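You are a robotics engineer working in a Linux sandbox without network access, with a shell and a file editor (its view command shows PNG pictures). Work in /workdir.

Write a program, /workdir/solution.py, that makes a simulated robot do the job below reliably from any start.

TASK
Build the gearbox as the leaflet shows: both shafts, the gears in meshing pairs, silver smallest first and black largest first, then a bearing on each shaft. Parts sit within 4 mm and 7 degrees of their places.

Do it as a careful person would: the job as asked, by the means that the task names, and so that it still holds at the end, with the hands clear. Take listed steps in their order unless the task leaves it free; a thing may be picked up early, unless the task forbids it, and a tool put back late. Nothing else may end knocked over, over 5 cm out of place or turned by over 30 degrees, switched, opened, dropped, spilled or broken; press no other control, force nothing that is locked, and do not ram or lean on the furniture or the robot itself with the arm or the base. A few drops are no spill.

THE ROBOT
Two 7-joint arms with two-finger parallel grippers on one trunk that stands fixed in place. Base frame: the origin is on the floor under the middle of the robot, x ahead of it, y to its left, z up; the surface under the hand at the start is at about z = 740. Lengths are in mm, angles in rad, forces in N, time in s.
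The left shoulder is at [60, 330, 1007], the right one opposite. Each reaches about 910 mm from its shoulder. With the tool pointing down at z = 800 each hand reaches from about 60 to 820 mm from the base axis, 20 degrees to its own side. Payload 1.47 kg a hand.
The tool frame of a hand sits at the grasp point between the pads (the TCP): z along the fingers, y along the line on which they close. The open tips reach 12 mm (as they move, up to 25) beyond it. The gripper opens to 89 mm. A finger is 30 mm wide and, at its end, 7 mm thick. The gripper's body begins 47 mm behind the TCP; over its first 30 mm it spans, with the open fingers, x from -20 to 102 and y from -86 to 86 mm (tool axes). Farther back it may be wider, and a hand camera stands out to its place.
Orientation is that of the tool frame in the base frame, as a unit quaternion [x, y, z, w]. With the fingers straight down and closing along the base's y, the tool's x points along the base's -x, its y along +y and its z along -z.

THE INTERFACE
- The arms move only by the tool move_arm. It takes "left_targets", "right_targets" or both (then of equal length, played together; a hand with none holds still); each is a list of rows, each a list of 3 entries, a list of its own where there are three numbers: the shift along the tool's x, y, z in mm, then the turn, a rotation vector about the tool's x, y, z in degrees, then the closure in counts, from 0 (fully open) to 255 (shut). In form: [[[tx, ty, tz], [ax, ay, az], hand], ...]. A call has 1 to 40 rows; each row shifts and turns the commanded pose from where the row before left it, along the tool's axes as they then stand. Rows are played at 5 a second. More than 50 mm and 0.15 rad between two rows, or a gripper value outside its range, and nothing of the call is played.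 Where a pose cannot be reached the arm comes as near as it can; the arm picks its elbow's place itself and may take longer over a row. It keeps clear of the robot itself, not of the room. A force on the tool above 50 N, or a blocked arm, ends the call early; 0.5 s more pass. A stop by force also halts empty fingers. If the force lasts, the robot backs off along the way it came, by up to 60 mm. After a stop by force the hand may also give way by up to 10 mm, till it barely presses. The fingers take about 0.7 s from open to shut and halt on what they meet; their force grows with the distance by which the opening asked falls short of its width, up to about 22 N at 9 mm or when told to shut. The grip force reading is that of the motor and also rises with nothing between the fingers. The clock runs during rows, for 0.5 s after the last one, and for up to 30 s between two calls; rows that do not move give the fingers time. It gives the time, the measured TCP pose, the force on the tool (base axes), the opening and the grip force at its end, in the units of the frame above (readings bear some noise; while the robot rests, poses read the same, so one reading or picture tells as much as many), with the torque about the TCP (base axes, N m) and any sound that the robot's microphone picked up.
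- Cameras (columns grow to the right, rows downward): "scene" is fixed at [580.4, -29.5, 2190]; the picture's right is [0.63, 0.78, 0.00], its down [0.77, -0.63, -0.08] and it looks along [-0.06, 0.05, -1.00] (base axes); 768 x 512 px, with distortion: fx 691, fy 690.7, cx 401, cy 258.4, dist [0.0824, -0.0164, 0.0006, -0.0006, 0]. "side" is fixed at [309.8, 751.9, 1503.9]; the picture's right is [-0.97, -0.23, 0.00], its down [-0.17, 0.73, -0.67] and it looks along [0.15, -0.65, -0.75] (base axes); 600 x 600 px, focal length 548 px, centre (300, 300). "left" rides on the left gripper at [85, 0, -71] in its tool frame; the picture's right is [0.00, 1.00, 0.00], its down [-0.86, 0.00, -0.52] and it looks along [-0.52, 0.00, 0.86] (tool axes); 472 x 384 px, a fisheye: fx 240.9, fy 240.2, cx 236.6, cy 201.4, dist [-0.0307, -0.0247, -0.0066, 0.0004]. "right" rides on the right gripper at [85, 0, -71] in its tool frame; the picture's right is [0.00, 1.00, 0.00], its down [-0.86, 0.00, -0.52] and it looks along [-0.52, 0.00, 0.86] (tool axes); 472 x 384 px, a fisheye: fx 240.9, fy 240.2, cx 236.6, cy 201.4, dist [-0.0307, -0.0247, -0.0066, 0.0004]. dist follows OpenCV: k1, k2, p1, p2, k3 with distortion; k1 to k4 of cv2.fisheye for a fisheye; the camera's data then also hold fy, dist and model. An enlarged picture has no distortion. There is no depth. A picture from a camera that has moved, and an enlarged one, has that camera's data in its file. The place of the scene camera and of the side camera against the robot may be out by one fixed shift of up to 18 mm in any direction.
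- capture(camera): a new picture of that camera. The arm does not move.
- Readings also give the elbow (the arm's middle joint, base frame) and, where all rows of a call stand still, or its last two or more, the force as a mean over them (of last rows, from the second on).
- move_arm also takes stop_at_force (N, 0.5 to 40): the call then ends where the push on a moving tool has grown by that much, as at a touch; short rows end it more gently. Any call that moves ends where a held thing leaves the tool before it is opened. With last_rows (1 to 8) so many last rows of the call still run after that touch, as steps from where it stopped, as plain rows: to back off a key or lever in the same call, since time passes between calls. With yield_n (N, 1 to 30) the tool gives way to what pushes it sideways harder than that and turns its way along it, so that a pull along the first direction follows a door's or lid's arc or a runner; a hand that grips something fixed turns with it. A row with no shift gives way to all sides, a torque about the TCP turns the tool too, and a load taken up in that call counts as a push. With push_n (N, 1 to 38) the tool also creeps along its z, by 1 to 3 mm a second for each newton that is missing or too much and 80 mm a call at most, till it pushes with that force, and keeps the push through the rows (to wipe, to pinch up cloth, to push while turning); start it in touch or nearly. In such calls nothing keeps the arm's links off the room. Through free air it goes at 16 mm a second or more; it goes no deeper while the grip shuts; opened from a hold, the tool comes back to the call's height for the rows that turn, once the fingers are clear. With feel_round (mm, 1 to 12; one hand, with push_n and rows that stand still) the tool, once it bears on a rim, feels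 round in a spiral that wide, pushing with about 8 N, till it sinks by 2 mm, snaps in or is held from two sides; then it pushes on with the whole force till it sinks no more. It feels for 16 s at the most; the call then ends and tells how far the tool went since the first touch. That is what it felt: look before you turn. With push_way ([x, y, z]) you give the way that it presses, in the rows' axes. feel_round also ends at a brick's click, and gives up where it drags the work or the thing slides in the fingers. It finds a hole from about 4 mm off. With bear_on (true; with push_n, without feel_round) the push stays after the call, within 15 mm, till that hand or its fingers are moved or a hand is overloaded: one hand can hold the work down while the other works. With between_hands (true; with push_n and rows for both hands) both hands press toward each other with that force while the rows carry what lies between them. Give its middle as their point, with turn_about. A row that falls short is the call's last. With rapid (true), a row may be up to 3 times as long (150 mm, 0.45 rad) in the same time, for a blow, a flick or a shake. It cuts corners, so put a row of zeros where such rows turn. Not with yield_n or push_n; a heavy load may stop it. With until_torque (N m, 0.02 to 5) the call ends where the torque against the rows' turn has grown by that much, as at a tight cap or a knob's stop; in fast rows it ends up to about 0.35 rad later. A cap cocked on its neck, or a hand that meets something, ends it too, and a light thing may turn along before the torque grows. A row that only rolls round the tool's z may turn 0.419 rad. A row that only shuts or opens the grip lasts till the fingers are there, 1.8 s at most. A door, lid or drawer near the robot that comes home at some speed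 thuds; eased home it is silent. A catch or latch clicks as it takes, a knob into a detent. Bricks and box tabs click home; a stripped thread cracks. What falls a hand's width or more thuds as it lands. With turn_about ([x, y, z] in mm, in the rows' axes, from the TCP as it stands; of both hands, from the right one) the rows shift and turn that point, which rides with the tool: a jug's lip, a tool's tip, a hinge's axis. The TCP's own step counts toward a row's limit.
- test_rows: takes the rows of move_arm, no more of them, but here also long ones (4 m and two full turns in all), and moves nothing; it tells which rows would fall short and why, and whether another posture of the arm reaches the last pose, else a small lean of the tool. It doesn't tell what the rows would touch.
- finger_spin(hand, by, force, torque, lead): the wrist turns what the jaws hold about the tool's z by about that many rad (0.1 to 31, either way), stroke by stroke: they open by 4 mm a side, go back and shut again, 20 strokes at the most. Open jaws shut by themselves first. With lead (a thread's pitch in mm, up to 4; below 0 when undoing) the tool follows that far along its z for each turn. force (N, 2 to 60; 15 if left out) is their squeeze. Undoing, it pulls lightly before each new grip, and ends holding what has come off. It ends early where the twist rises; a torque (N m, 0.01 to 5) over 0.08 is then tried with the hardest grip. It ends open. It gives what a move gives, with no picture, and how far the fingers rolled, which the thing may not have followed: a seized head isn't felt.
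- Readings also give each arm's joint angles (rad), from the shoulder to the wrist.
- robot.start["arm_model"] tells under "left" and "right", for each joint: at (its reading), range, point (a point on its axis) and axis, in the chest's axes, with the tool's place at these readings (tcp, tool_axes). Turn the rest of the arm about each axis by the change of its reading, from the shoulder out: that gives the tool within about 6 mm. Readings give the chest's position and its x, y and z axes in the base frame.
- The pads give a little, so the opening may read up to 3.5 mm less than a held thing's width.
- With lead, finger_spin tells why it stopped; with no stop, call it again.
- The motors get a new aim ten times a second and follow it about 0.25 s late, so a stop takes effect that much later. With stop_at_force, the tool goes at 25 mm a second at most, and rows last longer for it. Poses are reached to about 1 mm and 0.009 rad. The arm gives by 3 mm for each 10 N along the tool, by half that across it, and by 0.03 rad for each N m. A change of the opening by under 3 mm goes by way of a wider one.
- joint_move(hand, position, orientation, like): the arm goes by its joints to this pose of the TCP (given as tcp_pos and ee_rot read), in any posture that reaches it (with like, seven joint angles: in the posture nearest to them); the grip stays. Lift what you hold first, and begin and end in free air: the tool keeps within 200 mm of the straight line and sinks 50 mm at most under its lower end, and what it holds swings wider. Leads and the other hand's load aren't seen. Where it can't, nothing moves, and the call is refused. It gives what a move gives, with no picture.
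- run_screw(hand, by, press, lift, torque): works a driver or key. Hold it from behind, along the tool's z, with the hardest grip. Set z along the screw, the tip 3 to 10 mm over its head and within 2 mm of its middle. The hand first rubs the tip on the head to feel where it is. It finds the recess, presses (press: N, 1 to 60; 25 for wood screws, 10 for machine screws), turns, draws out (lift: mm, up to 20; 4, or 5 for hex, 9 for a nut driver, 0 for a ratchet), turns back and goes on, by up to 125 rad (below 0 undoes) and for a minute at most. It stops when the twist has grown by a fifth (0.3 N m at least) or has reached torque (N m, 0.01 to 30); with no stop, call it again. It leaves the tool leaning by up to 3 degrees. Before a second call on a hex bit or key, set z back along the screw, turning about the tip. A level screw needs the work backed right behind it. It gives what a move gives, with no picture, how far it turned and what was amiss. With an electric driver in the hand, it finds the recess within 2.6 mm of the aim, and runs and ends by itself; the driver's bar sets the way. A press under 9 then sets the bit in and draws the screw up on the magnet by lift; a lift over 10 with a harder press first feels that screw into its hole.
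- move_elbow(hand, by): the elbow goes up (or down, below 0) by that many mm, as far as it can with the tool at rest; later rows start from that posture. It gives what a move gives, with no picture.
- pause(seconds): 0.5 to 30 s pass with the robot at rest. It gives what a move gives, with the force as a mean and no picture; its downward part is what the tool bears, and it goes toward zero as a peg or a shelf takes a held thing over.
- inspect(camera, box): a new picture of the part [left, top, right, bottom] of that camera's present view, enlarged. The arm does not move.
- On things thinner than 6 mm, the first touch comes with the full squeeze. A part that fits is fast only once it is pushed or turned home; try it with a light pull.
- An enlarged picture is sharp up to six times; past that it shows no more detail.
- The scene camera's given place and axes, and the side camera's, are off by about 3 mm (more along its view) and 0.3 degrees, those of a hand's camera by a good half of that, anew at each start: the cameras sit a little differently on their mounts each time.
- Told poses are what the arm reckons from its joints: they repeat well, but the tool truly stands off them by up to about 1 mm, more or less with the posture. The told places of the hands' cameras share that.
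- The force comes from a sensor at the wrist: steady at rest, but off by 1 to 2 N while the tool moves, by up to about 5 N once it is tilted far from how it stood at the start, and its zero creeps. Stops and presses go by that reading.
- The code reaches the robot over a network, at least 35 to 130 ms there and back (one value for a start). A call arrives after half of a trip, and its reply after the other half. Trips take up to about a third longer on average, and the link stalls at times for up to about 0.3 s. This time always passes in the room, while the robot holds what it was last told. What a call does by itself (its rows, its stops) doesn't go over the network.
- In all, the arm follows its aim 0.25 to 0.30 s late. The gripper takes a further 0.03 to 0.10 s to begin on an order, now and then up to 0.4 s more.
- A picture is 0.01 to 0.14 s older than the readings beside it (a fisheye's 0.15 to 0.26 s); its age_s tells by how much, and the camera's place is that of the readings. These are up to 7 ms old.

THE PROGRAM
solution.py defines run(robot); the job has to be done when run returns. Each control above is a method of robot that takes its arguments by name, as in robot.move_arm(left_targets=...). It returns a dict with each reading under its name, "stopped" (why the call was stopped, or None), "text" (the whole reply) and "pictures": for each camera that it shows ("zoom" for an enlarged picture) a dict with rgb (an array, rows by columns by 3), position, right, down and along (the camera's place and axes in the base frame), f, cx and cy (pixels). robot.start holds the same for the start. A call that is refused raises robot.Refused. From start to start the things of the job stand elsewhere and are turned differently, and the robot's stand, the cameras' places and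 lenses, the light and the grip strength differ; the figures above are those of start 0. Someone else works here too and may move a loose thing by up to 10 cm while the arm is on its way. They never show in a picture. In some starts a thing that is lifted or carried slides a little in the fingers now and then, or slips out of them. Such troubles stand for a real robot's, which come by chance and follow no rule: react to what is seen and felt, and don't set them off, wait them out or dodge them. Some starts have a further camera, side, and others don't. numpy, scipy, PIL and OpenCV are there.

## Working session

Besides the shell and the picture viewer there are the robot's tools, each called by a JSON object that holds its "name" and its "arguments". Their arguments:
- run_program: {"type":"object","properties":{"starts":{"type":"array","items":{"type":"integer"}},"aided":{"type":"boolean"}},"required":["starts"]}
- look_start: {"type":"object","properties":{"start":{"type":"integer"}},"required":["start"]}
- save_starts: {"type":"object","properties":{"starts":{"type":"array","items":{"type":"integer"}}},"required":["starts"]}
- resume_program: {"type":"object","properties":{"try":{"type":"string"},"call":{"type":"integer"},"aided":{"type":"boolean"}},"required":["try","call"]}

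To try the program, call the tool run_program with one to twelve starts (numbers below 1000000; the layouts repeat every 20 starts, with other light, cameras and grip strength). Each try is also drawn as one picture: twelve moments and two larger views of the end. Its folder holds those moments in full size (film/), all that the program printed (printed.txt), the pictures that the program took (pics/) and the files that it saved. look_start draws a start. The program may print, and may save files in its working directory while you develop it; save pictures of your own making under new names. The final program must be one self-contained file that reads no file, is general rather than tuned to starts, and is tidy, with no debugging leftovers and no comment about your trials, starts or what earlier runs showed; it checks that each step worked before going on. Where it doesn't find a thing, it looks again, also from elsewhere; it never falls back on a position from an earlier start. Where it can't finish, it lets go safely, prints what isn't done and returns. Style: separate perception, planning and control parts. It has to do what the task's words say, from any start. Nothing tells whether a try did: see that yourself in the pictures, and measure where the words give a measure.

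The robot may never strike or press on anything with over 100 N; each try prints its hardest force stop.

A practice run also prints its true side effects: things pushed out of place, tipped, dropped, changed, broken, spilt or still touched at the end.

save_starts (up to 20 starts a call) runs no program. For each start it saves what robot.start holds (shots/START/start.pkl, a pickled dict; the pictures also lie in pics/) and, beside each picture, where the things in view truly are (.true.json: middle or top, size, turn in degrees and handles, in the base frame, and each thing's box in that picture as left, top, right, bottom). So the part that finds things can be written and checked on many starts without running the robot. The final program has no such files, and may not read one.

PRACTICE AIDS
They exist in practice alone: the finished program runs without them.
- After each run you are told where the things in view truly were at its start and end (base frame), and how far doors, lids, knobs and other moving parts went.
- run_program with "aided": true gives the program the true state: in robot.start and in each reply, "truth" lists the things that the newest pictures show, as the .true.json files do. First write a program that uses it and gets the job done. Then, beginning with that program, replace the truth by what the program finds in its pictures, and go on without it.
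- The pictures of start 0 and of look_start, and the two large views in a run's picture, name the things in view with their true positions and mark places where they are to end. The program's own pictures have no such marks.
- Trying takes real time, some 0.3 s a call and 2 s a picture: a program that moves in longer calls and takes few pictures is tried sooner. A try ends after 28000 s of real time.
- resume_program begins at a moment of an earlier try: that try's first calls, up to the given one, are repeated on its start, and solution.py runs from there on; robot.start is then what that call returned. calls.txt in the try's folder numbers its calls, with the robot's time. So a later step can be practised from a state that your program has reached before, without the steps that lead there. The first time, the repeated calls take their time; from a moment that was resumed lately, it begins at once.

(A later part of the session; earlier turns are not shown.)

```bash
cd /workdir; cat src/f_arm.py; cat /tmp/t12.py; cat dev/shim.py dev/hook.py
```

```text
# =============================================================================
# Control
# =============================================================================

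class Setback(Exception):
    """A move did not go as planned; the step can be tried again."""


class OutOfReach(Setback):
    """The arm cannot take a pose; the other arm perhaps can."""


class Lost(Setback):
    """The part left the hand, but is not known to be in its place."""


class Failure(Exception):
    """The job cannot go on."""


SHUT = 255
MOST_ROWS = 40
REST_ROWS = 3
WRIST_LIMIT = 2.88
WRIST_BEHIND_TCP = 247.0
WRIST_ASIDE = 76.0
ARM_LENGTH = 649.0
LOW_ELBOW = 1150.0
ROOMY = 280.0
PARKING = np.array([200.0, 630.0, 1030.0])
PARKED_JOINTS = [-1.1, -0.5, 0.0, 2.3, 0.0, 1.3]


class Arm:
    """One arm with its gripper and its camera."""

    def __init__(self, robot, side):
        self.robot, self.side = robot, side
        self.sign = 1.0 if side == "left" else -1.0
        self.shoulder = np.array([60.0, 330.0 * self.sign, 1007.0])
        self.parking = PARKING * [1.0, self.sign, 1.0]
        self.reading, self.closure = robot.start, 0
        self.aim = self.pose
        self.mount = None
        self.load, self.held, self.load_width = None, None, 0.0
        self.lens = View(robot.start["pictures"][side])
        self.camera_in_tool = self.pose.inverse() * self.lens.camera

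    @property
    def pose(self):
        axes = Rotation.from_quat(self.reading[f"{self.side}_ee_rot"]).as_matrix()
        return Pose(np.array(self.reading[f"{self.side}_tcp_pos"], float), axes)

    @property
    def opening(self):
        return self.reading[f"{self.side}_opening"]

    @property
    def parked(self):
        return flat_distance(self.aim.place, self.parking) < 20.0

    def rows_through(self, poses):
        steps = [before.inverse() * after for before, after in zip([self.aim] + poses, poses)]
        return {f"{self.side}_targets": [[step.place.tolist(), np.degrees(rotation_vector(step.axes)).tolist(), self.closure]
                                         for step in steps]}

    def anchor(self, point=(0.0, 0.0, 0.0)):
        """Reckons the next rows from where a point of the tool is measured to be, which makes up for the arm's play."""
        pose = self.pose
        askew = np.linalg.norm(rotation_vector(self.aim.axes.T @ pose.axes)) > 0.02
        axes = pose.axes if askew or "now the measured" in (self.reading.get("stopped") or "") else self.aim.axes
        self.aim = Pose(pose.apply(point) - axes @ point, axes)

    def play(self, poses, **options):
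        """Moves through the poses. Returns False if the move was stopped on the way."""
        for first in range(0, len(poses), MOST_ROWS):
            part = poses[first:first + MOST_ROWS]
            self.reading = self.robot.move_arm(**self.rows_through(part), **options)
            self.aim = part[-1]
            if self.reading["stopped"]:
                self.anchor()
            if self.load and self.opening < self.load_width - 5.0:
                lost, self.load = self.load, None
                raise Lost(f"the {lost.name} slipped out of the fingers")
            if self.reading["stopped"]:
                return False
        return True

    def move(self, poses):
        """Moves through free air and comes to rest."""
        target = poses[-1] if poses else self.aim
        for _ in range(2):
            if not self.play(poses + [target] * REST_ROWS):
                raise Setback(f"the {self.side} arm was stopped: {self.reading['stopped']}")
            self.anchor()
            if mismatch(self.aim, target) < 3.0:
                return
            poses = sweep(self.aim, target)
        raise OutOfReach(f"the {self.side} arm fell {mismatch(self.aim, target):.0f} mm short")

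    def move_to(self, target):
        self.move(sweep(self.aim, target))

    def feel_to(self, *legs, force):
        """Moves till a touch, along legs given as a target and a stride. Returns the way that is left."""
        poses = []
        for target, stride in legs:
            poses += sweep(poses[-1] if poses else self.aim, target, stride=stride)
        self.play(poses or [self.aim], stop_at_force=force)
        return float(np.linalg.norm(self.aim.place - legs[-1][0].place))

    def wipe(self, shift, force):
        """Presses along the tool with this force, and keeps the push while it shifts."""
        self.play([self.aim] * 6 + sweep(self.aim, self.aim.moved(shift), stride=2.5) + [self.aim.moved(shift)] * REST_ROWS, push_n=force)
        self.anchor()

    def raise_elbow(self):
        if self.reading[f"{self.side}_elbow"][2] < LOW_ELBOW:
            self.reading = self.robot.move_elbow(hand=self.side, by=300.0)
            self.anchor()

    def set_opening(self, opening):
        """The opening that the fingers take with the next move."""
        self.closure = int(np.clip((89.6 - opening) / 0.353, 0, SHUT))

    def grip(self, kind, width):
        self.closure = SHUT
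        self.play([self.aim])
        if not -4.0 < self.opening - width < 4.5:
            raise Setback(f"the fingers closed to {self.opening:.0f} mm, not on the {kind.name}")
        self.load, self.load_width = kind, width

    def release(self, room):
        self.load = None
        self.set_opening(self.opening + room)
        self.play([self.aim])

    def wrist_from_shoulder(self, pose):
        return pose.place - WRIST_BEHIND_TCP * pose.axis - self.shoulder

    def roll_to(self, target):
        """The turn about the vertical that takes the hand to a pose, and about the wrist joint's angle there."""
        shortest = wrap(lean_and_yaw(target)[1] - lean_and_yaw(self.aim)[1])
        swing = wrap(bearing_of(self.wrist_from_shoulder(target)) - bearing_of(self.wrist_from_shoulder(self.aim)))
        angle = self.reading[f"{self.side}_joint angles"][6] + self.sign * (shortest - swing)
        return shortest + self.sign * (wrap(angle) - angle), wrap(angle)

    def strain(self, pose):
        """A cost for a pose that folds the arm tightly, crowds the other arm, or stretches the arm when it is raised."""
        folded = ROOMY - np.linalg.norm(self.wrist_from_shoulder(pose)[:2])
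        crowded = 1.5 * (ROOMY - flat_distance(pose.place, self.shoulder * [1.0, -1.0, 1.0]))
        raised = Pose(at_height(pose.place, max(pose.place[2], CARRY_Z + 70.0)), pose.axes)
        x, y, z = self.wrist_from_shoulder(raised) @ pose.axes
        slack = ARM_LENGTH - np.hypot(np.hypot(x, y) - WRIST_ASIDE, z)
        return (max(folded, crowded, 75.0 - slack, 0.0) / 30.0) ** 2 + 30.0 * (slack < 5.0)

    def route_to(self, target, obstacles):
        return plan_route(self.aim, target, self.roll_to(target)[0], obstacles, self.load, self.held)

    def travel(self, target, obstacles):
        self.move(self.route_to(target, obstacles))

    def can_follow(self, poses):
        poses = poses[::-1][::len(poses) // MOST_ROWS + 1][::-1]
        return not poses or "every row is in reach" in self.robot.test_rows(**self.rows_through(poses))["text"]

    def choose(self, options, obstacles, approach=0.0, wrist_limit=WRIST_LIMIT):
        """Of tool poses with costs, the cheapest that the arm can reach, going the last stretch along the tool."""
        ranked, refused = [], []
        for cost, pose in options:
            roll, angle = self.roll_to(pose)
            if abs(angle) < wrist_limit:
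                ranked.append((cost + self.strain(pose) + 0.6 * abs(roll) + 6.0 * max(0.0, abs(angle) - 2.5), pose))
        for _, pose in sorted(ranked, key=lambda option: option[0]):
            if len(refused) < 12 and all(mismatch(pose, other) > 20.0 for other in refused):
                before = pose.moved(-approach * pose.axis)
                if self.can_follow(self.route_to(before, obstacles) + sweep(before, pose)):
                    return pose
                refused.append(pose)
        raise OutOfReach(f"no fitting pose is in the {self.side} arm's reach")

    def withdraw(self, z):
        """Draws the hand back along the tool and up to height z, then forward if it is close to the shoulders."""
        poses = [self.aim]
        if self.aim.place[2] < z - 5.0:
            poses += sweep(self.aim, self.aim.moved(-min(25.0, z - self.aim.place[2]) * self.aim.axis))
            poses += sweep(poses[-1], Pose(at_height(poses[-1].place, z), self.aim.axes))
        cramped = self.shoulder[0] + ROOMY - poses[-1].place[0]
        if cramped > 0.0 and not self.parked:
            poses += sweep(poses[-1], poses[-1].moved([cramped, 0.0, 0.0]))
        if poses[1:]:
            self.move(poses[1:])

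    def park(self, obstacles):
        """Takes the arm out to its side, where it hides nothing and leaves room for the other."""
        spots = [(0.0, Pose(self.parking, yawed(yaw) @ DOWN)) for yaw in np.radians(np.arange(0, 360, 15))]
        self.travel(self.choose(spots, obstacles, wrist_limit=2.5), obstacles)
        self.unwind()

    def unwind(self):
        """Puts the parked arm back into its roomiest posture, from which it strays with every move."""
        position, orientation, joints = (self.reading[f"{self.side}_{name}"] for name in ("tcp_pos", "ee_rot", "joint angles"))
        with suppress(self.robot.Refused):
            self.reading = self.robot.joint_move(hand=self.side, position=list(position), orientation=list(orientation),
                                                 like=[*PARKED_JOINTS, joints[6]])
            self.anchor()

    def look_wide(self):
        return View(self.robot.capture(camera=self.side)["pictures"][self.side], self.mount)

    def look_at(self, points, radius):
        """An enlarged picture of what lies within radius of some points."""
        points, camera = np.reshape(points, (-1, 3)), self.pose * self.camera_in_tool
        pixels = self.lens.project(points, camera)
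        margins = radius * self.lens.focal[0] / np.linalg.norm(points - camera.place, axis=1, keepdims=True)
        low, high = (pixels - margins).min(0), (pixels + margins).max(0)
        half = min(max(high - low) / 2, self.lens.size[1] / 2 - 1)
        middle = np.clip((low + high) / 2, half, self.lens.size - half)
        box = [int(round(value)) for value in (*(middle - half), *(middle + half))]
        return View(self.robot.inspect(camera=self.side, box=box)["pictures"]["zoom"], self.mount)

    def look_at_part(self, kind, pose, slide=0.0):
        """An enlarged picture of a part, which may be that much lower."""
        ends = pose.apply(kind.ends)
        return self.look_at([*ends, *(ends - slide * UP)], kind.width / 2 + 8.0)
exec(open('/workdir/dev/lib.py').read())
def bench_for(case,n):
    b=Bench(case=case); b.built={s:Pose(s.place_in(case)) for s in STEPS[:n]}; return b
def show(b,n,pose):
    part=Sighting(STEPS[n].kind,pose,1); t=time.time()
    g=plan_grasps(part,floor_under(part,b.floors(part.middle)),b.obstacles(),None)
    print(STEPS[n],len(g),'%.1fs'%(time.time()-t))
    for c,p in sorted(g,key=lambda x:x[0])[:4]:
        h=p.inverse()*pose
        print('   %.0f'%c,p.place,'lean %.0f'%np.degrees(p.tilt),p.width,p.room,'held',h.place,h.axis,'tip %.1f'%tip_reach(p.width))
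ax=lambda a:turn(rotation_between(UP,unit(np.array(a,float))))
case=Pose(np.array([464.49,9.87,776.]),yawed(np.radians(-90)))
for yaw in (0,4,8): show(bench_for(case,8),8,Pose(np.array([431,6.3,792.]),ax([np.sin(.555),0.1,np.cos(.555)])@yawed(np.radians(yaw))))
case=Pose(np.array([381.13,-75.22,776.]),yawed(np.radians(32.5)))
show(bench_for(case,1),1,Pose(np.array([396.1,-57.1,785.6]),ax([369-396.1,-65+57.1,793-785.6])))
case=Pose(np.array([431.94,-196.26,776.]),yawed(np.radians(-100.4)))
show(bench_for(case,11),11,Pose(np.array([448.74,-262.73,791.94]),ax([-0.37,0.93,0.01])))


# ---- development log ----
import pickle as _pk, time as _tm
np.set_printoptions(precision=2, suppress=True, linewidth=200)
_log = open('log.txt', 'w')
_state = {'n': 0}
def _say(*a): print(*a, file=_log, flush=True)
def _fmt(x):
    if isinstance(x, Sighting): return '<%s %s tilt %.1f yaw %.1f sc %.2f>' % (x.kind.name if x.kind else None, x.pose.place, np.degrees(x.pose.tilt), np.degrees(x.pose.yaw), x.score)
    if isinstance(x, Pose): return '<%s tilt %.1f yaw %.1f>' % (x.place, np.degrees(x.tilt), np.degrees(x.yaw))
    if isinstance(x, (list, tuple)): return '[' + ', '.join(_fmt(y) for y in x) + ']'
    if isinstance(x, View): return 'view'
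    return str(x)
def _wrap(owner, name, show):
    f = owner[name] if isinstance(owner, dict) else getattr(owner, name)
    def g(*a, **k):
        try: r = f(*a, **k)
        except Exception as e:
            _say('  !!', name, repr(e)); raise
        try:
            t = show(r, *a, **k)
            if t: _say(' ', name, t)
        except Exception as e: _say('log error', name, repr(e))
        return r
    if isinstance(owner, dict): owner[name] = g
    else: setattr(owner, name, g)
def _armlog(r, a, poses, **k):
    d = a.reading; s = a.side; _state['n'] += 1
    return '%s t%.0f n%d %s err %s/%.1f j %s el %d F %s op %.1f %s' % (s[0], d['time'], len(poses), _fmt(poses[-1]), a.pose.place - poses[-1].place, np.degrees(np.linalg.norm(rotation_vector(a.pose.axes.T @ poses[-1].axes))), ' '.join('%.1f' % q for q in d[s + '_joint angles']), d[s + '_elbow'][2], np.round(d[s + '_ft_force']), a.opening, (d['stopped'] or '')[:130].replace('the force on the tool ', ''))
_wrap(Arm, 'play', _armlog)
_wrap(Arm, 'can_follow', lambda r, a, p: None if r else 'NO ' + _fmt(p[-1]) + a.robot.test_rows(**a.rows_through(p[::-1][::len(p) // MOST_ROWS + 1][::-1]))['text'][20:330])
_wrap(Arm, 'raise_elbow', lambda r, a: a.reading.get('text', '').startswith('move_elbow') and 'elbow' or None)
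_wrap(Arm, 'choose', lambda r, a, o, *x, **k: ('%d options, best %.1f, took %.1f' % (len(o), min(c for c, _ in o), [c for c, p in o if p is r][0])) if len(x) > 1 else None)
def _keep(r, a, *rest):
    _state['p'] = _state.get('p', 0) + 1
    pic = {k: v for k, v in r.picture.items()}
    _pk.dump((pic, a.mount and (a.mount.place, a.mount.axes), (a.pose.place, a.pose.axes), a.held and (a.held.place, a.held.axes)), open('v%03d.pkl' % _state['p'], 'wb'))
    return 'v%03d' % _state['p']
_wrap(Arm, 'look_at', _keep); _wrap(Arm, 'look_wide', _keep)
_wrap(Job, 'parts_on', lambda r, *a: _fmt(r))
_tri = []
_wrap(globals(), 'triangulate', lambda r, *a: _tri.append(r))
def _closely(r, j, k, p, *x):
    top = distinct(_tri)[:3]; del _tri[:]
    return '%s at %s -> %s  of %s' % (k.name, p, _fmt(r and r[0]), _fmt(top))
_wrap(Job, 'search_closely', _closely)
_wrap(globals(), 'find_changes', lambda r, *a: str([(np.round(p[:2]).tolist(), round(s, 2)) for p, s in r]))
_wrap(Job, 'survey', lambda r, j: 'case %s leaflet %s shift %s' % (_fmt(j.bench.case), _fmt(j.bench.leaflet), j.scene_shift))
_wrap(Job, 'calibrate_camera', lambda r, j: _fmt(j.arm.mount) + _fmt(j.bench.case))
_wrap(Job, 'examine', lambda r, j, l, k: None if r else 'nothing at ' + _fmt(l))
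_wrap(Job, 'find', lambda r, *a: _fmt(r[0]))
_wrap(Job, 'approach', lambda r, *a: _fmt(r) + ' w %.0f+%.0f' % (r[0].width, r[0].room))
_wrap(Job, 'find_case_again', lambda r, j: _fmt(j.bench.case))
_wrap(Job, 'measure_held', lambda r, j: _fmt(j.arm.held))
_wrap(Job, 'pick', lambda r, j, *a: _fmt(j.arm.held))
_wrap(Job, 'push_home', lambda r, *a: None if r else 'MISS')
_wrap(Job, 'set_down', lambda r, *a: 'done')
_wrap(Job, 'check', lambda r, j, s: 'FAILED' if s not in j.bench.built else 'OK %s %s off %s cpu %.0f' % (s, _fmt(j.bench.built[s]), j.bench.built[s].place - s.place_in(j.bench.case), _tm.process_time()) + ' mem %d' % (__import__('resource').getrusage(0).ru_maxrss // 1024))
for _n in ('see_held', 'see_fitted'): _wrap(globals(), _n, lambda r, *a: _fmt(r))
_wrap(Arm, 'unwind', lambda r, a: 't%.0f %s j %s el %d %s' % (a.reading['time'], _fmt(a.aim), ' '.join('%.1f' % q for q in a.reading[a.side + '_joint angles']), a.reading[a.side + '_elbow'][2], a.reading['text'][:100].replace('\n', ' ')))
_wrap(Job, 'roll_out', lambda r, *a: 'done')


# ---- practice drops ----
import random as _rnd
_play = Arm.play
_plan = {'at': None}
DROP = dict(shaft=0.6, wheel=0.3, most=4, ways=['lift'] + ['travel'] * 3 + ['aside'] * 5)
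def _truth(r, a, *x):
    return None
_pick = Job.pick
def _pick2(j, part, view):
    p = DROP['shaft' if isinstance(part.kind, Shaft) else 'wheel']
    again = _plan.get('last') is part.kind
    _plan['at'] = _rnd.choice(DROP['ways']) if _rnd.random() < p and DROP['most'] > 0 and not again else None
    if _plan['at'] == 'aside' and part.kind is BEARING: _plan['at'] = 'travel'
    if _plan['at']: DROP['most'] -= 1; _plan['last'] = part.kind
    return _pick(j, part, view)
Job.pick = _pick2
def _play2(a, poses, **k):
    if a.load and _plan['at']:
        phase = 'descent' if k else 'lift' if len(poses) <= 1 + REST_ROWS and poses[-1].place[2] < 900 else 'travel'
        if phase == 'descent' and _plan['at'] == 'aside' and a.aim.place[2] > 880:
            poses = sweep(a.aim, a.aim.moved(_rnd.uniform(6, 28) * heading(_rnd.uniform(0, 6.28))))
            _play(a, poses + poses[-1:]); poses = poses[-1:]; phase = 'aside'
        if phase == _plan['at']:
            _plan['at'] = None
            n = min(_rnd.randrange(max(1, len(poses) - (0 if k else REST_ROWS))), 36)
            part = (poses + [poses[-1]] * 3)[:n + 3]
            rows = a.rows_through(part)
            for row in rows[a.side + '_targets'][n:]: row[2] = int((89.6 - a.opening - 14) / 0.353)
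            name = a.load.name
            a.reading = a.robot.move_arm(**rows); a.aim = part[-1]
            if a.reading['stopped']: a.anchor()
            _say('  DROP', name, phase, 'row', n, 'of', len(poses), _fmt(part[n + 1]))
            return _play(a, [a.aim])
    return _play(a, poses, **k)
Arm.play = _play2
_init = Job.__init__
def _init2(j, robot):
    _init(j, robot)
    for name in ('inspect',):
        f = getattr(robot, name)
        def g(f=f, **k):
            r = f(**k); _state['truth'] = r.get('truth'); return r
        setattr(robot, name, g)
Job.__init__ = _init2
def _show(kind):
    return [(t['centre'], t.get('tilt'), t.get('yaw')) for t in _state.get('truth') or [] if t['name'] == kind.name]
_wrap(Job, 'examine', lambda r, j, l, k: 'TRUTH %s' % _show(k))
_wrap(Job, 'search_closely', lambda r, j, k, p, *x: 'TRUTH %s' % _show(k))
```

```bash
cd /workdir; cat src/c_case.py src/d_parts.py
```

```text
class Map:
    """Pictures laid flat on the plane at height z; where they overlap, the later one counts."""

    def __init__(self, views, low, high, z, step=1.0):
        self.views, self.step = views, step
        xs, ys = np.arange(low[0], high[0], step), np.arange(low[1], high[1], step)
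        self.points = np.stack(np.broadcast_arrays(xs[:, None], ys[None, :], z), -1).astype(np.float32)
        self.source = np.full(self.points.shape[:2], -1)
        self.tones = np.zeros(self.points.shape, np.float32)
        depth = np.full(self.source.shape, -np.inf)
        for index, view in enumerate(views):
            pixels = view.project(self.points).astype(np.float32)
            room = np.minimum(pixels, view.size - 1 - pixels).min(-1)
            room = np.where(room > 1, np.minimum(room, 60) + view.focal[0] / 30, -np.inf)
            mask = room > depth
            self.tones[mask] = sample(view.tones, pixels[mask])
            self.source[mask], depth[mask] = index, room[mask]
        seen = self.source >= 0
        if seen.any():
            self.tones[~seen] = np.median(self.tones[seen], axis=0)

    def filtered(self, image, kernel):
        return cv2.filter2D(image, -1, kernel.astype(np.float32), borderType=cv2.BORDER_REPLICATE)

    def offsets(self, radius):
        steps = np.arange(-round(radius / self.step), round(radius / self.step) + 1) * self.step
        return steps[None, :] + 1j * steps[:, None]

    def ring_mean(self, image, inner, outer):
        distance = np.abs(self.offsets(outer))
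        kernel = (distance >= inner) & (distance <= outer)
        return self.filtered(image, kernel / kernel.sum())

    def rough(self):
        """1 where a sharp edge runs, 0 on plain wood or on the table."""
        blur = max(0.7, 0.7 / self.step)
        slope = np.sqrt(sum((part ** 2).sum(-1) for part in gradients(self.tones, blur)))
        return np.clip(slope / 0.05 - 1.0, 0.0, 1.0)

    def peaks(self, score, spacing, count, floor):
        """The cells of the best local maxima."""
        top = (score == maximum_filter(score, int(2 * spacing / self.step) + 1)) & (score > floor) & (self.source >= 0)
        return sorted(zip(*np.nonzero(top)), key=lambda cell: -score[cell])[:count]

    def view_at(self, cell):
        return self.views[self.source[cell]]


CRANK_CENTRE = (-87.6, 0.0)
BOLT_HOLES = [(85.6, 0.0)] + [(x, side * y) for side in (-1, 1)
                              for x, y in ((-131.5, 27.95), (-83.65, 52.85), (-11.95, 54.8), (53.75, 54.8))]


def case_edges(seats):
    """The case's edges about the main seat, x toward the lay seat; seats: those that are still bare."""
    rim = RIM_Z - SEAT_Z
    edges = [circle(radius, 0.0, CRANK_CENTRE, spacing=2.5) for radius in (14.2, 21.45)]
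    edges += [circle(radius, 0.0, (seat * SEAT_SPACING, 0.0), spacing=2.0) for seat in seats for radius in (8.8, 13.15)]
    for hole in BOLT_HOLES:
        outward = bearing_of(np.subtract(hole, CRANK_CENTRE if hole[0] < -50 else (np.clip(hole[0], -5, 47), 0.0)))
        edges += [circle(2.8, rim, hole, spacing=1.6), circle(7.0, rim, hole, outward - 1.3, outward + 1.3, 2.0)]
    edges += [line((-2.0, y, rim), (43.0, y, rim), 3.0) for y in (-54.8, -48.8, 48.8, 54.8)]
    return np.vstack(edges)


def find_case(views, low, high, seats):
    """Finds the case by the dark ring of its crank bearing. Returns its pose, or None."""
    chart = Map(views, low, high, SEAT_Z, 1.5)
    grey = chart.tones.mean(-1)
    rings = np.minimum(chart.ring_mean(grey, 10.5, 13.5), chart.ring_mean(grey, 22.5, 26.0))
    edges, best, best_share = case_edges(seats), None, 0.3
    for cell in chart.peaks(rings - chart.ring_mean(grey, 15.5, 20.0), 15, 5, 0.1):
        point, view = chart.points[cell].astype(float), chart.view_at(cell)
        poses = [Pose(point - CRANK_CENTRE[0] * heading(yaw), yawed(yaw)) for yaw in np.radians(np.arange(0, 360, 1.5))]
        pose = best_of(match_edges(view, edges, poses, 1.2))[1]
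        pose, share = refine([(view, edges)], pose, [3.0, 3.0, 5.0, 0.0, 0.0, 0.05])
        if share > best_share:
            best, best_share = pose, share
    return best


def calibrate(views, near, seats):
    """The error of a hand camera's mount, from views of the case with the wrist at several turns.

    Returns the mount's correction and the case's pose, or None if the views do not agree.
    """
    found = [(view, find_case([view], near - 150, near + 150, seats)) for view in views]
    found = [(view, pose) for view, pose in found if pose]
    if len(found) < 2:
        return None
    rows = np.vstack([np.hstack([view.camera.axes, -np.eye(3)[:, :2]]) for view, _ in found])
    rough = np.linalg.lstsq(rows, np.hstack([SEAT_Z * UP - pose.place for _, pose in found]), rcond=None)[0]
    case = Pose(at_height(rough[3:], SEAT_Z), found[0][1].axes)

    def state(values, view):
        mount = Pose(rough[:3] + values[:3], turn(values[3:6]))
        return case.moved([values[6], values[7], 0.0], [0.0, 0.0, values[8]]), view.camera * mount

    sights = [(view, case_edges(seats)) for view, _ in found]
    values, share = fit_edges(sights, state, [2, 2, 2, 0.005, 0.005, 0.005, 2, 2, 0.02], (3, 2, 1.5, 1.5))
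    mount = Pose(rough[:3] + values[:3], turn(values[3:6]))
    if share < 0.4 or np.linalg.norm(mount.place) > 10.0:
        return None
    return mount, state(values, found[0][0])[0]


@dataclass(eq=False)
class Sighting:
    """A part where it was seen. Its kind is None if that isn't known; a fallen part may lie in any attitude."""
    kind: object
    pose: Pose
    score: float
    close_up: bool = False
    fallen: bool = False

    @property
    def middle(self):
        return self.pose.apply(self.kind.middle) if self.kind else self.pose.place

    def coincides(self, other):
        return flat_distance(self.middle, other.middle) < 16.0


def sights_of(view, kind, pose):
    return [(view, kind.edges(pose, view.camera.place))]


def facing(view, pose):
    """The pose of a round part, rolled so that its x is on the camera's side."""
    return Pose(pose.place, pose.axes @ yawed(bearing_of(pose.local(view.camera.place))))


def tooth_pattern(view, wheel, pose):
    """How clearly the gear's number of teeth shows (0 to 1), and the pose turned so that x meets a tooth.

    The flat crest of each tooth has the colour of the gear's face, whatever lies behind it.
    """
    angles = np.linspace(0.0, 2 * np.pi, 16 * wheel.teeth, endpoint=False)

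    def ring(radius, z):
        return sample(view.tones, view.project(pose.apply(radius * heading(angles) + z * UP)))

    root, hub = wheel.teeth - 2.5, wheel.outline[0][0]
    face = ring(root - 1.2, 5.0) if root > hub + 3.0 else ring(hub - 1.5, 7.0)
    unlike = np.mean([np.abs(ring(root + out, 5.0) - face).mean(-1) for out in (0.8, 1.4, 2.0)], axis=0)
    likeness = np.exp(-unlike / (np.median(unlike) + 0.02))
    wave = np.mean((likeness - likeness.mean()) * np.exp(1j * wheel.teeth * angles)) / (likeness.std() + 0.02)
    return min(1.0, 1.6 * abs(wave)), Pose(pose.place, pose.axes @ yawed(np.angle(wave) / wheel.teeth))


def seal_redness(view, pose):
    """How clearly a bearing's red seal shows against its steel races, from 0 to 1."""
    def redness(radius):
        tones = sample(view.tones, view.project(pose.apply(circle(radius, 5.0)[:, :3])))
        return tones[:, 0] - tones[:, 1:].mean(-1)

    return float(np.clip(np.percentile(redness(11.0), 25) - np.median(redness(14.6)), 0.0, 0.25) / 0.25)


def shade_match(view, kind, points, divide):
    """1 if the grey level at the points is on the part's side of the divide between black and silver, else less."""
    excess = np.median(sample(view.rgb, view.project(points)).mean(-1)) - divide
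    return 1.0 - 0.45 * np.clip((excess if kind.black else -excess) / 30.0, 0.0, 1.0)


def edge_score(view, kind, pose, span=0.0):
    return max(0.0, match_edges(*sights_of(view, kind, pose)[0], [pose], 0.2, span)[0][0])


def judge(view, kind, pose):
    score = edge_score(view, kind, pose)
    if isinstance(kind, Shaft):
        score *= score * shade_match(view, kind, pose.apply(np.outer(np.arange(10.0, 70.0, 3.0), UP)), 90.0)
    elif kind is BEARING:
        score *= seal_redness(view, pose)
    else:
        clarity, pose = tooth_pattern(view, kind, pose)
        hub_face = pose.apply(circle(kind.outline[0][0] - 1.5, kind.top)[:, :3])
        score = np.sqrt(score * clarity) * shade_match(view, kind, hub_face, 110.0)
    return Sighting(kind, pose, float(score))


def match_part(view, kind, poses, blur, span):
    """Scores and shifted poses, the best first."""
    poses = [facing(view, pose) for pose in poses]
    edges = kind.edges(poses[0], view.camera.place, max(2.0, 2.5 * blur))
    return sorted(match_edges(view, edges, poses, blur, span), key=lambda match: -match[0])


def polish(view, kind, pose, freedom, frame):
    reaches = np.linspace(max(1.5, view.scale_at(pose.place)), 1.5, 5)
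    return refine(sights_of(view, kind, pose), pose, freedom, reaches, frame)[0]


def recognise(view, guesses, span, freedom=(3.0, 3.0, 4.0, 0.15, 0.15, 0.15), frame=np.eye(3), tries=6):
    """The best fitting one of the guesses, which map kinds to poses that may be span mm off."""
    rough = [(score * 0.85 ** rank, kind, pose) for kind, poses in guesses.items()
             for rank, (score, pose) in enumerate(match_part(view, kind, poses, 0.45, span)[:tries])]
    return surest([judge(view, kind, polish(view, kind, pose, freedom, frame))
                   for _, kind, pose in sorted(rough, key=lambda match: -match[0])[:tries]])


def surest(sightings):
    """The best sighting. A face looks much the same leaning either way from the camera, so the flatter wins a tie."""
    return max(sightings, key=lambda sighting: sighting.score * (1.0 - 0.12 * sighting.pose.tilt))


def distinct(sightings):
    """The sightings without those that a surer one at the same place rules out."""
    ranked = sorted(sightings, key=lambda sighting: (sighting.kind is None, -sighting.score))
    return [sighting for index, sighting in enumerate(ranked) if not any(map(sighting.coincides, ranked[:index]))]


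def leans(tilt, count):
    return [tilt * heading(way) for way in np.linspace(0.0, 2 * np.pi, count, endpoint=False)]


def see_again(view, sighting, span):
    """A closer fit of a part that is thought to lie within span mm of where it was seen."""
    kind, pose = sighting.kind, sighting.pose
    swings = [pose.swung(sighting.middle, pose.axes @ lean) for lean in leans(min(0.18, 3.0 / kind.extent), 6)]
    return recognise(view, {kind: [pose] + swings}, span, tries=4)


def resting_poses(view, point, kind, floors):
    """The ways in which a part may rest on one of the floors, if its bore or collar is seen at point."""
    if isinstance(kind, Shaft):
        return [Pose(view.slide(point, HOLDER_Z + COLLAR_THICKNESS) - COLLAR_THICKNESS * UP)]
    rests = [(floor + kind.top, np.eye(3)) for floor in floors]
    rests += [(floors[0] + kind.top + 5.0, turn(lean)) for lean in leans(0.3, 8) + leans(0.55, 12)]
    return [Pose(view.slide(point, z + kind.top * axes[2, 2]) - kind.top * axes[:, 2], axes) for z, axes in rests]


def identify(view, point, kinds, floors, span):
    """Which of the kinds lies within span mm of the line of sight through point, and how."""
    first = recognise(view, {kind: resting_poses(view, point, kind, floors) for kind in kinds}, span)
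    return surest([first, see_again(view, first, 1.5)])


class Scanner:
    """Matches edge samples at every spot of a picture at once.

    The picture about a point is redrawn as by a stereographic lens, in which a thing looks alike everywhere.
    """
    SCALE = 1.7

    def __init__(self, view, point, radius, margin):
        eye = view.camera.place
        self.camera = Pose(eye, turn(rotation_between(UP, unit(point - eye))))
        self.distance, self.size = np.linalg.norm(point - eye), cv2.getOptimalDFTSize(int(2 * (radius + margin) * self.SCALE))
        x, y = np.meshgrid(*[(np.arange(self.size) - self.size // 2) / (2 * self.SCALE * self.distance)] * 2)
        self.rays = unit(np.stack([2 * x, 2 * y, 1.0 - x * x - y * y], -1))
        self.near_middle = 2 * self.distance * np.hypot(x, y) < radius
        pixels = view.project(self.camera.apply(self.rays))
        tones = sample(cv2.GaussianBlur(view.tones, (0, 0), 0.3 * view.scale_at(point) / self.SCALE), pixels)
        field = edge_field(tones, 0.9) * view.inside(pixels)
        self.spectrum = cv2.dft(np.dstack([field.real, field.imag]))

    def correlate(self, places, directions):
        """The match at every spot, for edge samples given as complex numbers."""
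        kernel = np.zeros((self.size, self.size), np.complex64)
        np.add.at(kernel, (np.rint(places.imag).astype(int), np.rint(places.real).astype(int)), -directions ** 2 / len(places))
        product = cv2.mulSpectrums(self.spectrum, cv2.dft(np.dstack([kernel.real, kernel.imag])), 0, conjB=True)
        return cv2.idft(product, flags=cv2.DFT_SCALE)[..., 0]

    def best_poses(self, kind, slant, rolls, distances):
        """The three best spots for a part seen at this slant, each with its best roll and distance."""
        axes = turn([0.0, np.pi - slant, 0.0])
        pose = Pose(self.distance * UP - axes @ kind.middle, axes)
        edges = kind.edges(self.camera * pose, self.camera.place, 1.5)
        ends = [pose.apply(edges[:, :3] + step * edges[:, 3:]) for step in (0.0, 0.05)]
        start, end = (points[:, :2] @ [1.0, 1.0j] / points[:, 2] * self.SCALE * self.distance for points in ends)
        trials = [(roll, distance) for roll in rolls for distance in distances]
        best, which = np.zeros(self.near_middle.shape, np.float32), np.zeros(self.near_middle.shape, int)
        for index, (roll, distance) in enumerate(trials):
            score = self.correlate(start * np.exp(1j * roll) * self.distance / distance, np.exp(1j * (roll + np.angle(end - start))))
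            which[score > best] = index
            np.maximum(best, score, out=best)
        peaks = zip(*np.nonzero((best == maximum_filter(best, 15)) & (best > 0.0) & self.near_middle))
        for cell in sorted(peaks, key=lambda cell: -best[cell])[:3]:
            roll, distance = trials[which[cell]]
            attitude = turn(rotation_between(UP, self.rays[cell])) @ yawed(roll) @ axes
            yield self.camera * Pose(distance * self.rays[cell] - attitude @ kind.middle, attitude)


def hunt(view, kind, point, radius, heights):
    """Guesses for a part in any attitude, its middle about a point and between two heights; the best come first."""
    scanner, guesses = Scanner(view, point, radius, kind.extent), []
    far, near = (np.linalg.norm(view.slide(point, z) - view.camera.place) + share * radius for z, share in zip(heights, (0.6, -0.1)))
    distances = np.geomspace(near, far, 1 + int(17.0 * np.log(far / near)))
    for slant, sweep_width in kind.slants():
        rolls = np.linspace(0.0, 2 * np.pi, 1 + int(4.0 * sweep_width), endpoint=False)
        for pose in scanner.best_poses(kind, slant, rolls, distances):
            pose = polish(view, kind, pose, [2.0, 2.0, 8.0, 0.1, 0.1, 0.1], scanner.camera.axes)
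            guesses.append(Sighting(kind, pose, edge_score(view, kind, pose), close_up=True, fallen=True))
    return sorted(guesses, key=lambda guess: -guess.score)


def testimony(view, kind, pose):
    """How well the edges in one view bear out a part's pose. A wheel must also show its colour, and its teeth or seal."""
    eye = view.camera.place
    if isinstance(kind, Wheel):
        if not kind.shows_to(pose, eye) or judge(view, kind, kind.face_toward(pose, eye - pose.place)).score < 0.22:
            return 0.0
    return edge_score(view, kind, pose, 0.4)


def triangulate(views, source, guess):
    """A guess from the source view, fitted to all views. Its score is the least that enough of them give it."""
    kind, pose = guess.kind, guess.pose
    views = [view for view in views if view.inside(view.project(guess.middle)) and kind.shows_to(pose, view.camera.place)]
    if len(views) < kind.witnesses:
        return replace(guess, score=0.0)
    poses = [pose.moved(way * unit(guess.middle - source.camera.place)) for way in np.arange(-24.0, 24.1, 2.0)]
    matches = [match_edges(view, kind.edges(pose, view.camera.place, 2.5), poses, 0.6, 1.0) for view in views]
    pose = poses[np.sum([[score for score, _ in match] for match in matches], axis=0).argmax()]
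    for reaches in ((5, 4, 3), (3, 2, 1.5, 1.5)):
        sights = [(view, kind.edges(pose, view.camera.place)) for view in views]
        pose = refine(sights, pose, [2.0, 2.0, 2.0, 0.08, 0.08, 0.08], reaches)[0]
    scores = sorted(testimony(view, kind, pose) for view in views)
    return replace(guess, pose=kind.face_toward(pose, UP), score=scores[-kind.witnesses])


def settled(view, sighting, floors):
    """The sighting made exact by what holds for a thing at rest: it lies flat or it leans, on a floor."""
    kind, pose = sighting.kind, sighting.pose
    sights, turning, rest = sights_of(view, kind, pose), [0.05, 0.05, 0.05], kind.resting_axis(pose.axis)
    if np.linalg.norm(rest - pose.axis) < (min(0.2, 3.0 / kind.radius) if rest is UP else 0.07):
        pose, turning = pose.swung(sighting.middle, rotation_between(pose.axis, rest)), [0.0, 0.0, 0.05]
        pose = refine(sights, pose, [2.0, 2.0, 4.0] + turning, (2, 1.5, 1.5))[0]
    heights = np.array(floors) + kind.depth(pose.axis)
    if isinstance(kind, Shaft) and rest is UP:
        heights = np.array([HOLDER_Z, SEAT_Z])
    z = heights[np.argmin(np.abs(heights - pose.place[2]))]
    if abs(z - pose.place[2]) < 3.5:
        pose = refine(sights, Pose(view.slide(pose.place, z), pose.axes), [2.0, 2.0, 0.0] + turning, (2, 1.5))[0]
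    return replace(sighting, pose=pose)


def tooth_phase(view, sighting):
    """A gear's pose with x exactly on a tooth, from the outlines of the teeth's crests in a close-up."""
    teeth, crests = sighting.kind.teeth, []
    for tooth in np.linspace(0.0, 2 * np.pi, teeth, endpoint=False):
        for side in (-1, 1):
            ends = np.array([[teeth - 2.1, 0.58 * side, 5.0], [teeth + 0.1, 0.38 * side, 5.0]]) @ yawed(tooth).T
            crests.append(line(*ends, 0.5))
    poses = [sighting.pose * Pose(np.zeros(3), yawed(phase / teeth)) for phase in np.radians(np.arange(0, 360, 10))]
    return best_of(match_edges(view, np.vstack(crests), poses, 0.15))[1]


def see_held(view, tool, kind, held):
    """The part between the fingers, which may have slid down or swung from the pose held in the tool."""
    expected, pads = tool * held, tool.apply([0.0, 0.0, 14.0])

    def search(swings, freedom):
        poses = [expected.moved(-slide * UP).swung(pads, swing * tool.axes[:, 1])
                 for swing in swings for slide in np.arange(-3.0, kind.most_slide, 3.0)]
        return recognise(view, {kind: poses}, 3.0, [2.0, 1.5, 3.0, 0.005, freedom, 0.0], tool.axes)

    straight = search([0.0, -0.02, 0.02], 0.01) if isinstance(kind, Shaft) else search([0.0], 0.0)
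    swung = search(np.outer([0.05, 0.09, 0.14, 0.22, 0.32, 0.45], [-1.0, 1.0]).ravel(), 0.05)
    if swung.score > 1.25 * straight.score + 0.05:
        return swung
    ray, offset = unit(straight.pose.place - view.camera.place), straight.pose.place - expected.place
    trust = ray / np.array([0.5, 0.5, kind.most_slide / 3.0]) ** 2
    along = -(trust @ offset) / (trust @ ray + (1.0 if isinstance(kind, Shaft) else 0.16))
    return replace(straight, pose=straight.pose.moved(along * ray))


def see_fitted(view, step, case):
    """The step's part on its seat's axis, at whatever height it has stopped."""
    rises = np.arange(0.0, 22.0 if isinstance(step.kind, Shaft) else STACK_TOP + 10.0 - step.z, 2.5)
    poses = [Pose(step.place_in(case) + rise * UP) for rise in rises]
    return recognise(view, {step.kind: poses}, 1.0, [0.5, 0.5, 3.0, 0.02, 0.02, 0.0])


def clutter(chart):
    """How densely edges of several directions lie about each cell of a map."""
    field = edge_field(chart.tones, 0.7 / chart.step)
    clear = field / (np.abs(field) + 1e-6) * chart.rough()
    straight = np.hypot(chart.ring_mean(clear.real.copy(), 0, 13), chart.ring_mean(clear.imag.copy(), 0, 13))
    return chart.ring_mean(np.abs(clear), 0, 13) - straight


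def find_spots(chart, count):
    """Small lone things on a map: for each its point, its view, how well it is ringed as a bore is, and its score."""
    field, offsets = edge_field(chart.tones, 0.7 / chart.step), chart.offsets(15.0)
    radii = np.abs(offsets) + 1e-6
    kernel = (offsets / radii) ** 2 / radii * ((radii > 4.5) & (radii < 14.5))
    kernel /= np.abs(kernel).sum()
    ringed = chart.filtered(field.real.copy(), kernel.real) + chart.filtered(field.imag.copy(), kernel.imag)
    busy = clutter(chart)
    score = np.maximum(ringed, 0.0) + busy - 1.5 * chart.ring_mean(busy, 40, 50)
    return [(chart.points[cell].astype(float), chart.view_at(cell), float(ringed[cell]), float(score[cell]))
            for cell in chart.peaks(score, 14.0, count, 0.3)]


def find_changes(before, now, count):
    """Where something has turned up on a map since it had the tones before: the points and their scores."""
    change = cv2.GaussianBlur(now.tones - before, (0, 0), 1.5 / now.step)
    for source in np.unique(now.source):
        change[now.source == source] -= np.median(change[now.source == source], axis=0)
    changed = np.clip(np.linalg.norm(change, axis=-1) / 0.2 - 0.5, 0.0, 1.0)
    score = now.ring_mean(changed * now.ring_mean(now.rough(), 0, 3), 0, 14)
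    return [(now.points[cell].astype(float), float(score[cell])) for cell in now.peaks(score, 35.0, count, 0.08)]


def find_leaflet(view, low, high):
    """The middle of the standing leaflet's foot, with x the way that it leans; None if it isn't seen."""
    chart = Map([view], low, high, TABLE_Z, 3.0)
    field, offsets, feet = edge_field(chart.tones, 1.0), chart.offsets(LEAFLET_HALF_WIDTH + 60.0), []
    for yaw in np.radians(np.arange(-80, 81, 1.5)):
        turned = offsets * np.exp(1j * yaw)
        foot = (np.abs(turned.imag) < 3.0) * np.sign(LEAFLET_HALF_WIDTH - np.abs(turned.real))
        score = chart.filtered(-(field * np.exp(2j * yaw)).real.astype(np.float32), foot / np.abs(foot).sum())
        feet += [(score[cell], Pose(chart.points[cell].astype(float), yawed(yaw))) for cell in chart.peaks(score, 30, 2, 0.15)]
    corners = [(x, side * LEAFLET_HALF_WIDTH, z) for x, z, side in
               ((0.0, 0.0, -1), (0.0, 0.0, 1), (*LEAFLET_TOP, 1), (*LEAFLET_TOP, -1))]
    outline = np.vstack([line(corners[index - 1], corners[index], 8.0) for index in range(4)])
    sheet = np.linspace(*np.reshape(corners, (2, 2, 3)).mean(1), 12)[1:-1, None] + np.outer(np.linspace(-195, 195, 20), [0, 1, 0])
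    grey, matches = view.tones.mean(-1), []
    for _, foot in sorted(feet, key=lambda found: -found[0])[:30]:
        for score, pose in match_edges(view, outline, [foot.moved(y * foot.axes[:, 1]) for y in (0, -50, 50)], 2.5, 25.0):
            pixels = view.project(pose.apply(sheet))
            seen = view.inside(pixels)
            paper = np.mean(sample(grey, pixels)[seen] > np.median(grey[::8, ::8]) + 0.2) if seen.any() else 0.0
            matches.append((score * min(paper, 0.5) / (0.3 + 0.2 * seen.mean()), pose))
    if not matches or best_of(matches)[0] < 0.4:
        return None
    pose = best_of(matches)[1]
    return Pose(view.slide(pose.place, TABLE_Z), pose.axes)


def open_ground(view, centre, radius, floor, part=None):
    """A function that tells how much of the ground under some points shows edges other than the part's.

    What lies beyond a long straight edge, as seen from the part, may be a ledge and counts as well.
    """
    chart = Map([view], centre - radius, centre + radius, floor, 0.7)
    rough = np.where(chart.source >= 0, chart.rough(), 0.3).astype(np.float32)

    def cells(points):
        return ((points[..., :2] - chart.points[0, 0, :2]) / chart.step)[..., ::-1]

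    if part:
        rims = np.vstack([circle(radius + 2.5, z)[:, :3] for radius, z in part.kind.outline])
        outline = np.array([view.slide(point, floor) for point in part.pose.apply(rims)])
        cv2.fillConvexPoly(rough, cv2.convexHull(np.rint(cells(outline)).astype(np.int32)), 0.0)
        edges = (rough > 0.6).astype(np.uint8)
        for _ in range(5):
            lines = cv2.HoughLines(edges, 1.0, np.pi / 180, int(55.0 / chart.step))
            if lines is None:
                break
            distance, normal = lines[0, 0, 0], heading(lines[0, 0, 1])[:2]
            beyond = (cells(chart.points) @ normal - distance) * np.sign(distance - cells(part.middle) @ normal)
            rough[beyond > 0.0] = np.maximum(rough[beyond > 0.0], 0.6)
            edges[np.abs(beyond) < 5.0] = 0
    rough = cv2.GaussianBlur(rough, (0, 0), 2.0)
    return lambda points: float(sample(rough, cells(points)).mean())
```

```bash
cd /workdir; cp -r src dev/src_027; cat /tmp/cov_new.txt; time python3 /tmp/t12.py; cat dev/cover.py
```

```text
smallest silver gear on the main seat 9 of 10  failing tilts [0]
largest black gear on the lay seat 8 of 8  failing tilts []
small silver gear on the main seat 9 of 10  failing tilts [0]
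large black gear on the lay seat 7 of 7  failing tilts []
large silver gear on the main seat 8 of 8  failing tilts []
small black gear on the lay seat 6 of 6  failing tilts []
largest silver gear on the main seat 10 of 10  failing tilts []
smallest black gear on the lay seat 4 of 7  failing tilts [64, 65, 89]
ball bearing on the main seat 3 of 8  failing tilts [51, 64, 69, 89, 89]
ball bearing on the lay seat 2 of 3  failing tilts [0]
all 0.8571428571428571
pinch 18 tight 17 direct 31 of 66
largest silver gear on the main seat 6 9.1s
   127 [413.11   2.9  821.62] lean 0 45.0 16.0 held [18.3   0.   29.57] [ 0.53 -0.   -0.85] tip 23.7
   127 [413.11   2.9  821.62] lean 0 45.0 16.0 held [-18.3    0.    29.57] [-0.53 -0.   -0.85] tip 23.7
   134 [413.11   2.9  821.62] lean 0 45.0 8.0 held [18.3   0.   29.57] [ 0.53 -0.   -0.85] tip 23.7
   134 [413.11   2.9  821.62] lean 0 45.0 8.0 held [-18.3    0.    29.57] [-0.53 -0.   -0.85] tip 23.7
largest silver gear on the main seat 6 6.1s
   127 [413.11   2.9  821.62] lean 0 45.0 16.0 held [18.3   0.   29.57] [ 0.53  0.   -0.85] tip 23.7
   127 [413.11   2.9  821.62] lean 0 45.0 16.0 held [-18.3    0.    29.57] [-0.53 -0.   -0.85] tip 23.7
   134 [413.11   2.9  821.62] lean 0 45.0 8.0 held [18.3   0.   29.57] [ 0.53  0.   -0.85] tip 23.7
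   134 [413.11   2.9  821.62] lean 0 45.0 8.0 held [-18.3    0.    29.57] [-0.53 -0.   -0.85] tip 23.7
largest silver gear on the main seat 6 6.1s
   127 [413.11   2.9  821.62] lean 0 45.0 16.0 held [18.3   0.   29.57] [ 0.53  0.   -0.85] tip 23.7
   127 [413.11   2.9  821.62] lean 0 45.0 16.0 held [-18.3    0.    29.57] [-0.53  0.   -0.85] tip 23.7
   134 [413.11   2.9  821.62] lean 0 45.0 8.0 held [18.3   0.   29.57] [ 0.53  0.   -0.85] tip 23.7
   134 [413.11   2.9  821.62] lean 0 45.0 8.0 held [-18.3    0.    29.57] [-0.53  0.   -0.85] tip 23.7
lay shaft on the lay seat 13 2.9s
   131 [338.43 -73.91 824.1 ] lean 0 12.0 16.0 held [-59.9    0.    38.77] [ 0.97  0.   -0.26] tip 25.3
   131 [338.43 -73.91 824.1 ] lean 0 12.0 16.0 held [59.9   0.   38.77] [-0.97 -0.   -0.26] tip 25.3
   133 [340.61 -73.28 824.  ] lean 5 12.0 16.0 held [-61.2   -0.    32.71] [ 0.99  0.   -0.16] tip 25.3
   133 [340.61 -73.28 824.  ] lean 5 12.0 16.0 held [61.2   0.   32.71] [-0.99 -0.   -0.16] tip 25.3
ball bearing on the lay seat 21 4.9s
   126 [ 451.75 -270.3   826.45] lean 12 29.0 16.0 held [-14.86   0.    32.19] [-0.98  0.   -0.21] tip 25.1
   126 [ 452.52 -272.23  825.42] lean 6 29.0 16.0 held [-13.54   0.    32.29] [-0.99  0.   -0.11] tip 25.1
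   126 [ 453.22 -274.    824.27] lean 0 29.0 16.0 held [12.15  0.   32.32] [ 1.   -0.   -0.01] tip 25.1
   126 [ 453.22 -274.    824.27] lean 0 29.0 16.0 held [-12.15   0.    32.32] [-1.    0.   -0.01] tip 25.1
exec(open('/workdir/dev/lib.py').read())
RESTS=[r for f in (2,3) for r in load(f'/workdir/dev/rests{f}.pkl') if np.isfinite(r[1]).all()]
CASE=Pose(np.array([0,0,SEAT_Z]))
def bench_for(n):
    b=Bench(case=CASE); b.built={s:Pose(s.place_in(CASE)) for s in STEPS[:n]}; return b
def inside(x): return x[2]>778 and min(np.hypot(x[0],x[1]),np.hypot(x[0]-40,x[1]))>5
if __name__=='__main__':
  tot={}; bad=[]; kinds=[]
  for n,x,ax in RESTS[int(sys.argv[2])::int(sys.argv[1])]:
    x=x+[0,0,0.4]
    if not inside(x): continue
    b=bench_for(n); part=Sighting(STEPS[n].kind,Pose(x,ax),1)
    g=plan_grasps(part,floor_under(part,b.floors(x)),b.obstacles(),lambda p:0.0)
    tot.setdefault(n,[]).append(bool(g)); kinds.append(min(g,key=lambda x:x[0]) if g else None)
    if not g: bad.append((n,x,ax))
  for n in sorted(tot): print(STEPS[n],'%d of %d'%(sum(tot[n]),len(tot[n])),' failing tilts',sorted(int(np.degrees(Pose(x,ax).tilt)) for m,x,ax in bad if m==n))
  print('all',np.mean(sum(tot.values(),[])))
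  pickle.dump(bad,open('/tmp/bad.pkl','wb'))
  ks=[k for k in kinds if k]; print('pinch',sum(k[1].width==10 for k in ks),'tight',sum(k[1].room<10 for k in ks),'direct',sum(k[0]<45 for k in ks),'of',len(ks))
real	0m29.643s
user	0m27.407s
sys	0m2.355s
```

```bash
cd /workdir; cat dev/hint.py; cat dev/ed.py; ls; ls runs 2>/dev/null | tail -20
```

```text
# ---- practice hint for resumed runs ----
_survey = Job.survey
def _survey2(j):
    c = _survey(j)
    if not _state.get('hinted'):
        _state['hinted'] = True
        c = c + [Sighting(None, Pose(np.array(HINT, float)), 1.5)]
    return c
Job.survey = _survey2
_run = run
def run(robot):
    robot.start.setdefault('pictures', {})
    for s in ('left', 'right'): robot.start['pictures'][s] = robot.capture(camera=s)['pictures'][s]
    _run(robot)
def _b(j):
    for s in STEPS[:UPTO]: j.carry_out(s)
Job.build = _b
import re
def sub(f,a,b,n=1):
    p='/workdir/src/'+f; s=open(p).read()
    assert a in s, ('missing',f,a[:70])
    open(p,'w').write(s.replace(a,b) if n==0 else s.replace(a,b,n))
def block(f,start,end,new):
    p='/workdir/src/'+f; s=open(p).read()
    a=s.index(start); b=s.index(end,a+1) if end else len(s)
    open(p,'w').write(s[:a]+new+s[b:])
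dev
pics
runs
shots
solution.py
src
start0
022_start2
022_start5
023_start81
023_start84
023_start85
023_start86
023_start87
023_start90
023_start93
023_start99
024_start81
025_start81
026_start1
026_start10
026_start13
026_start15
026_start17
026_start19
026_start4
026_start8
```

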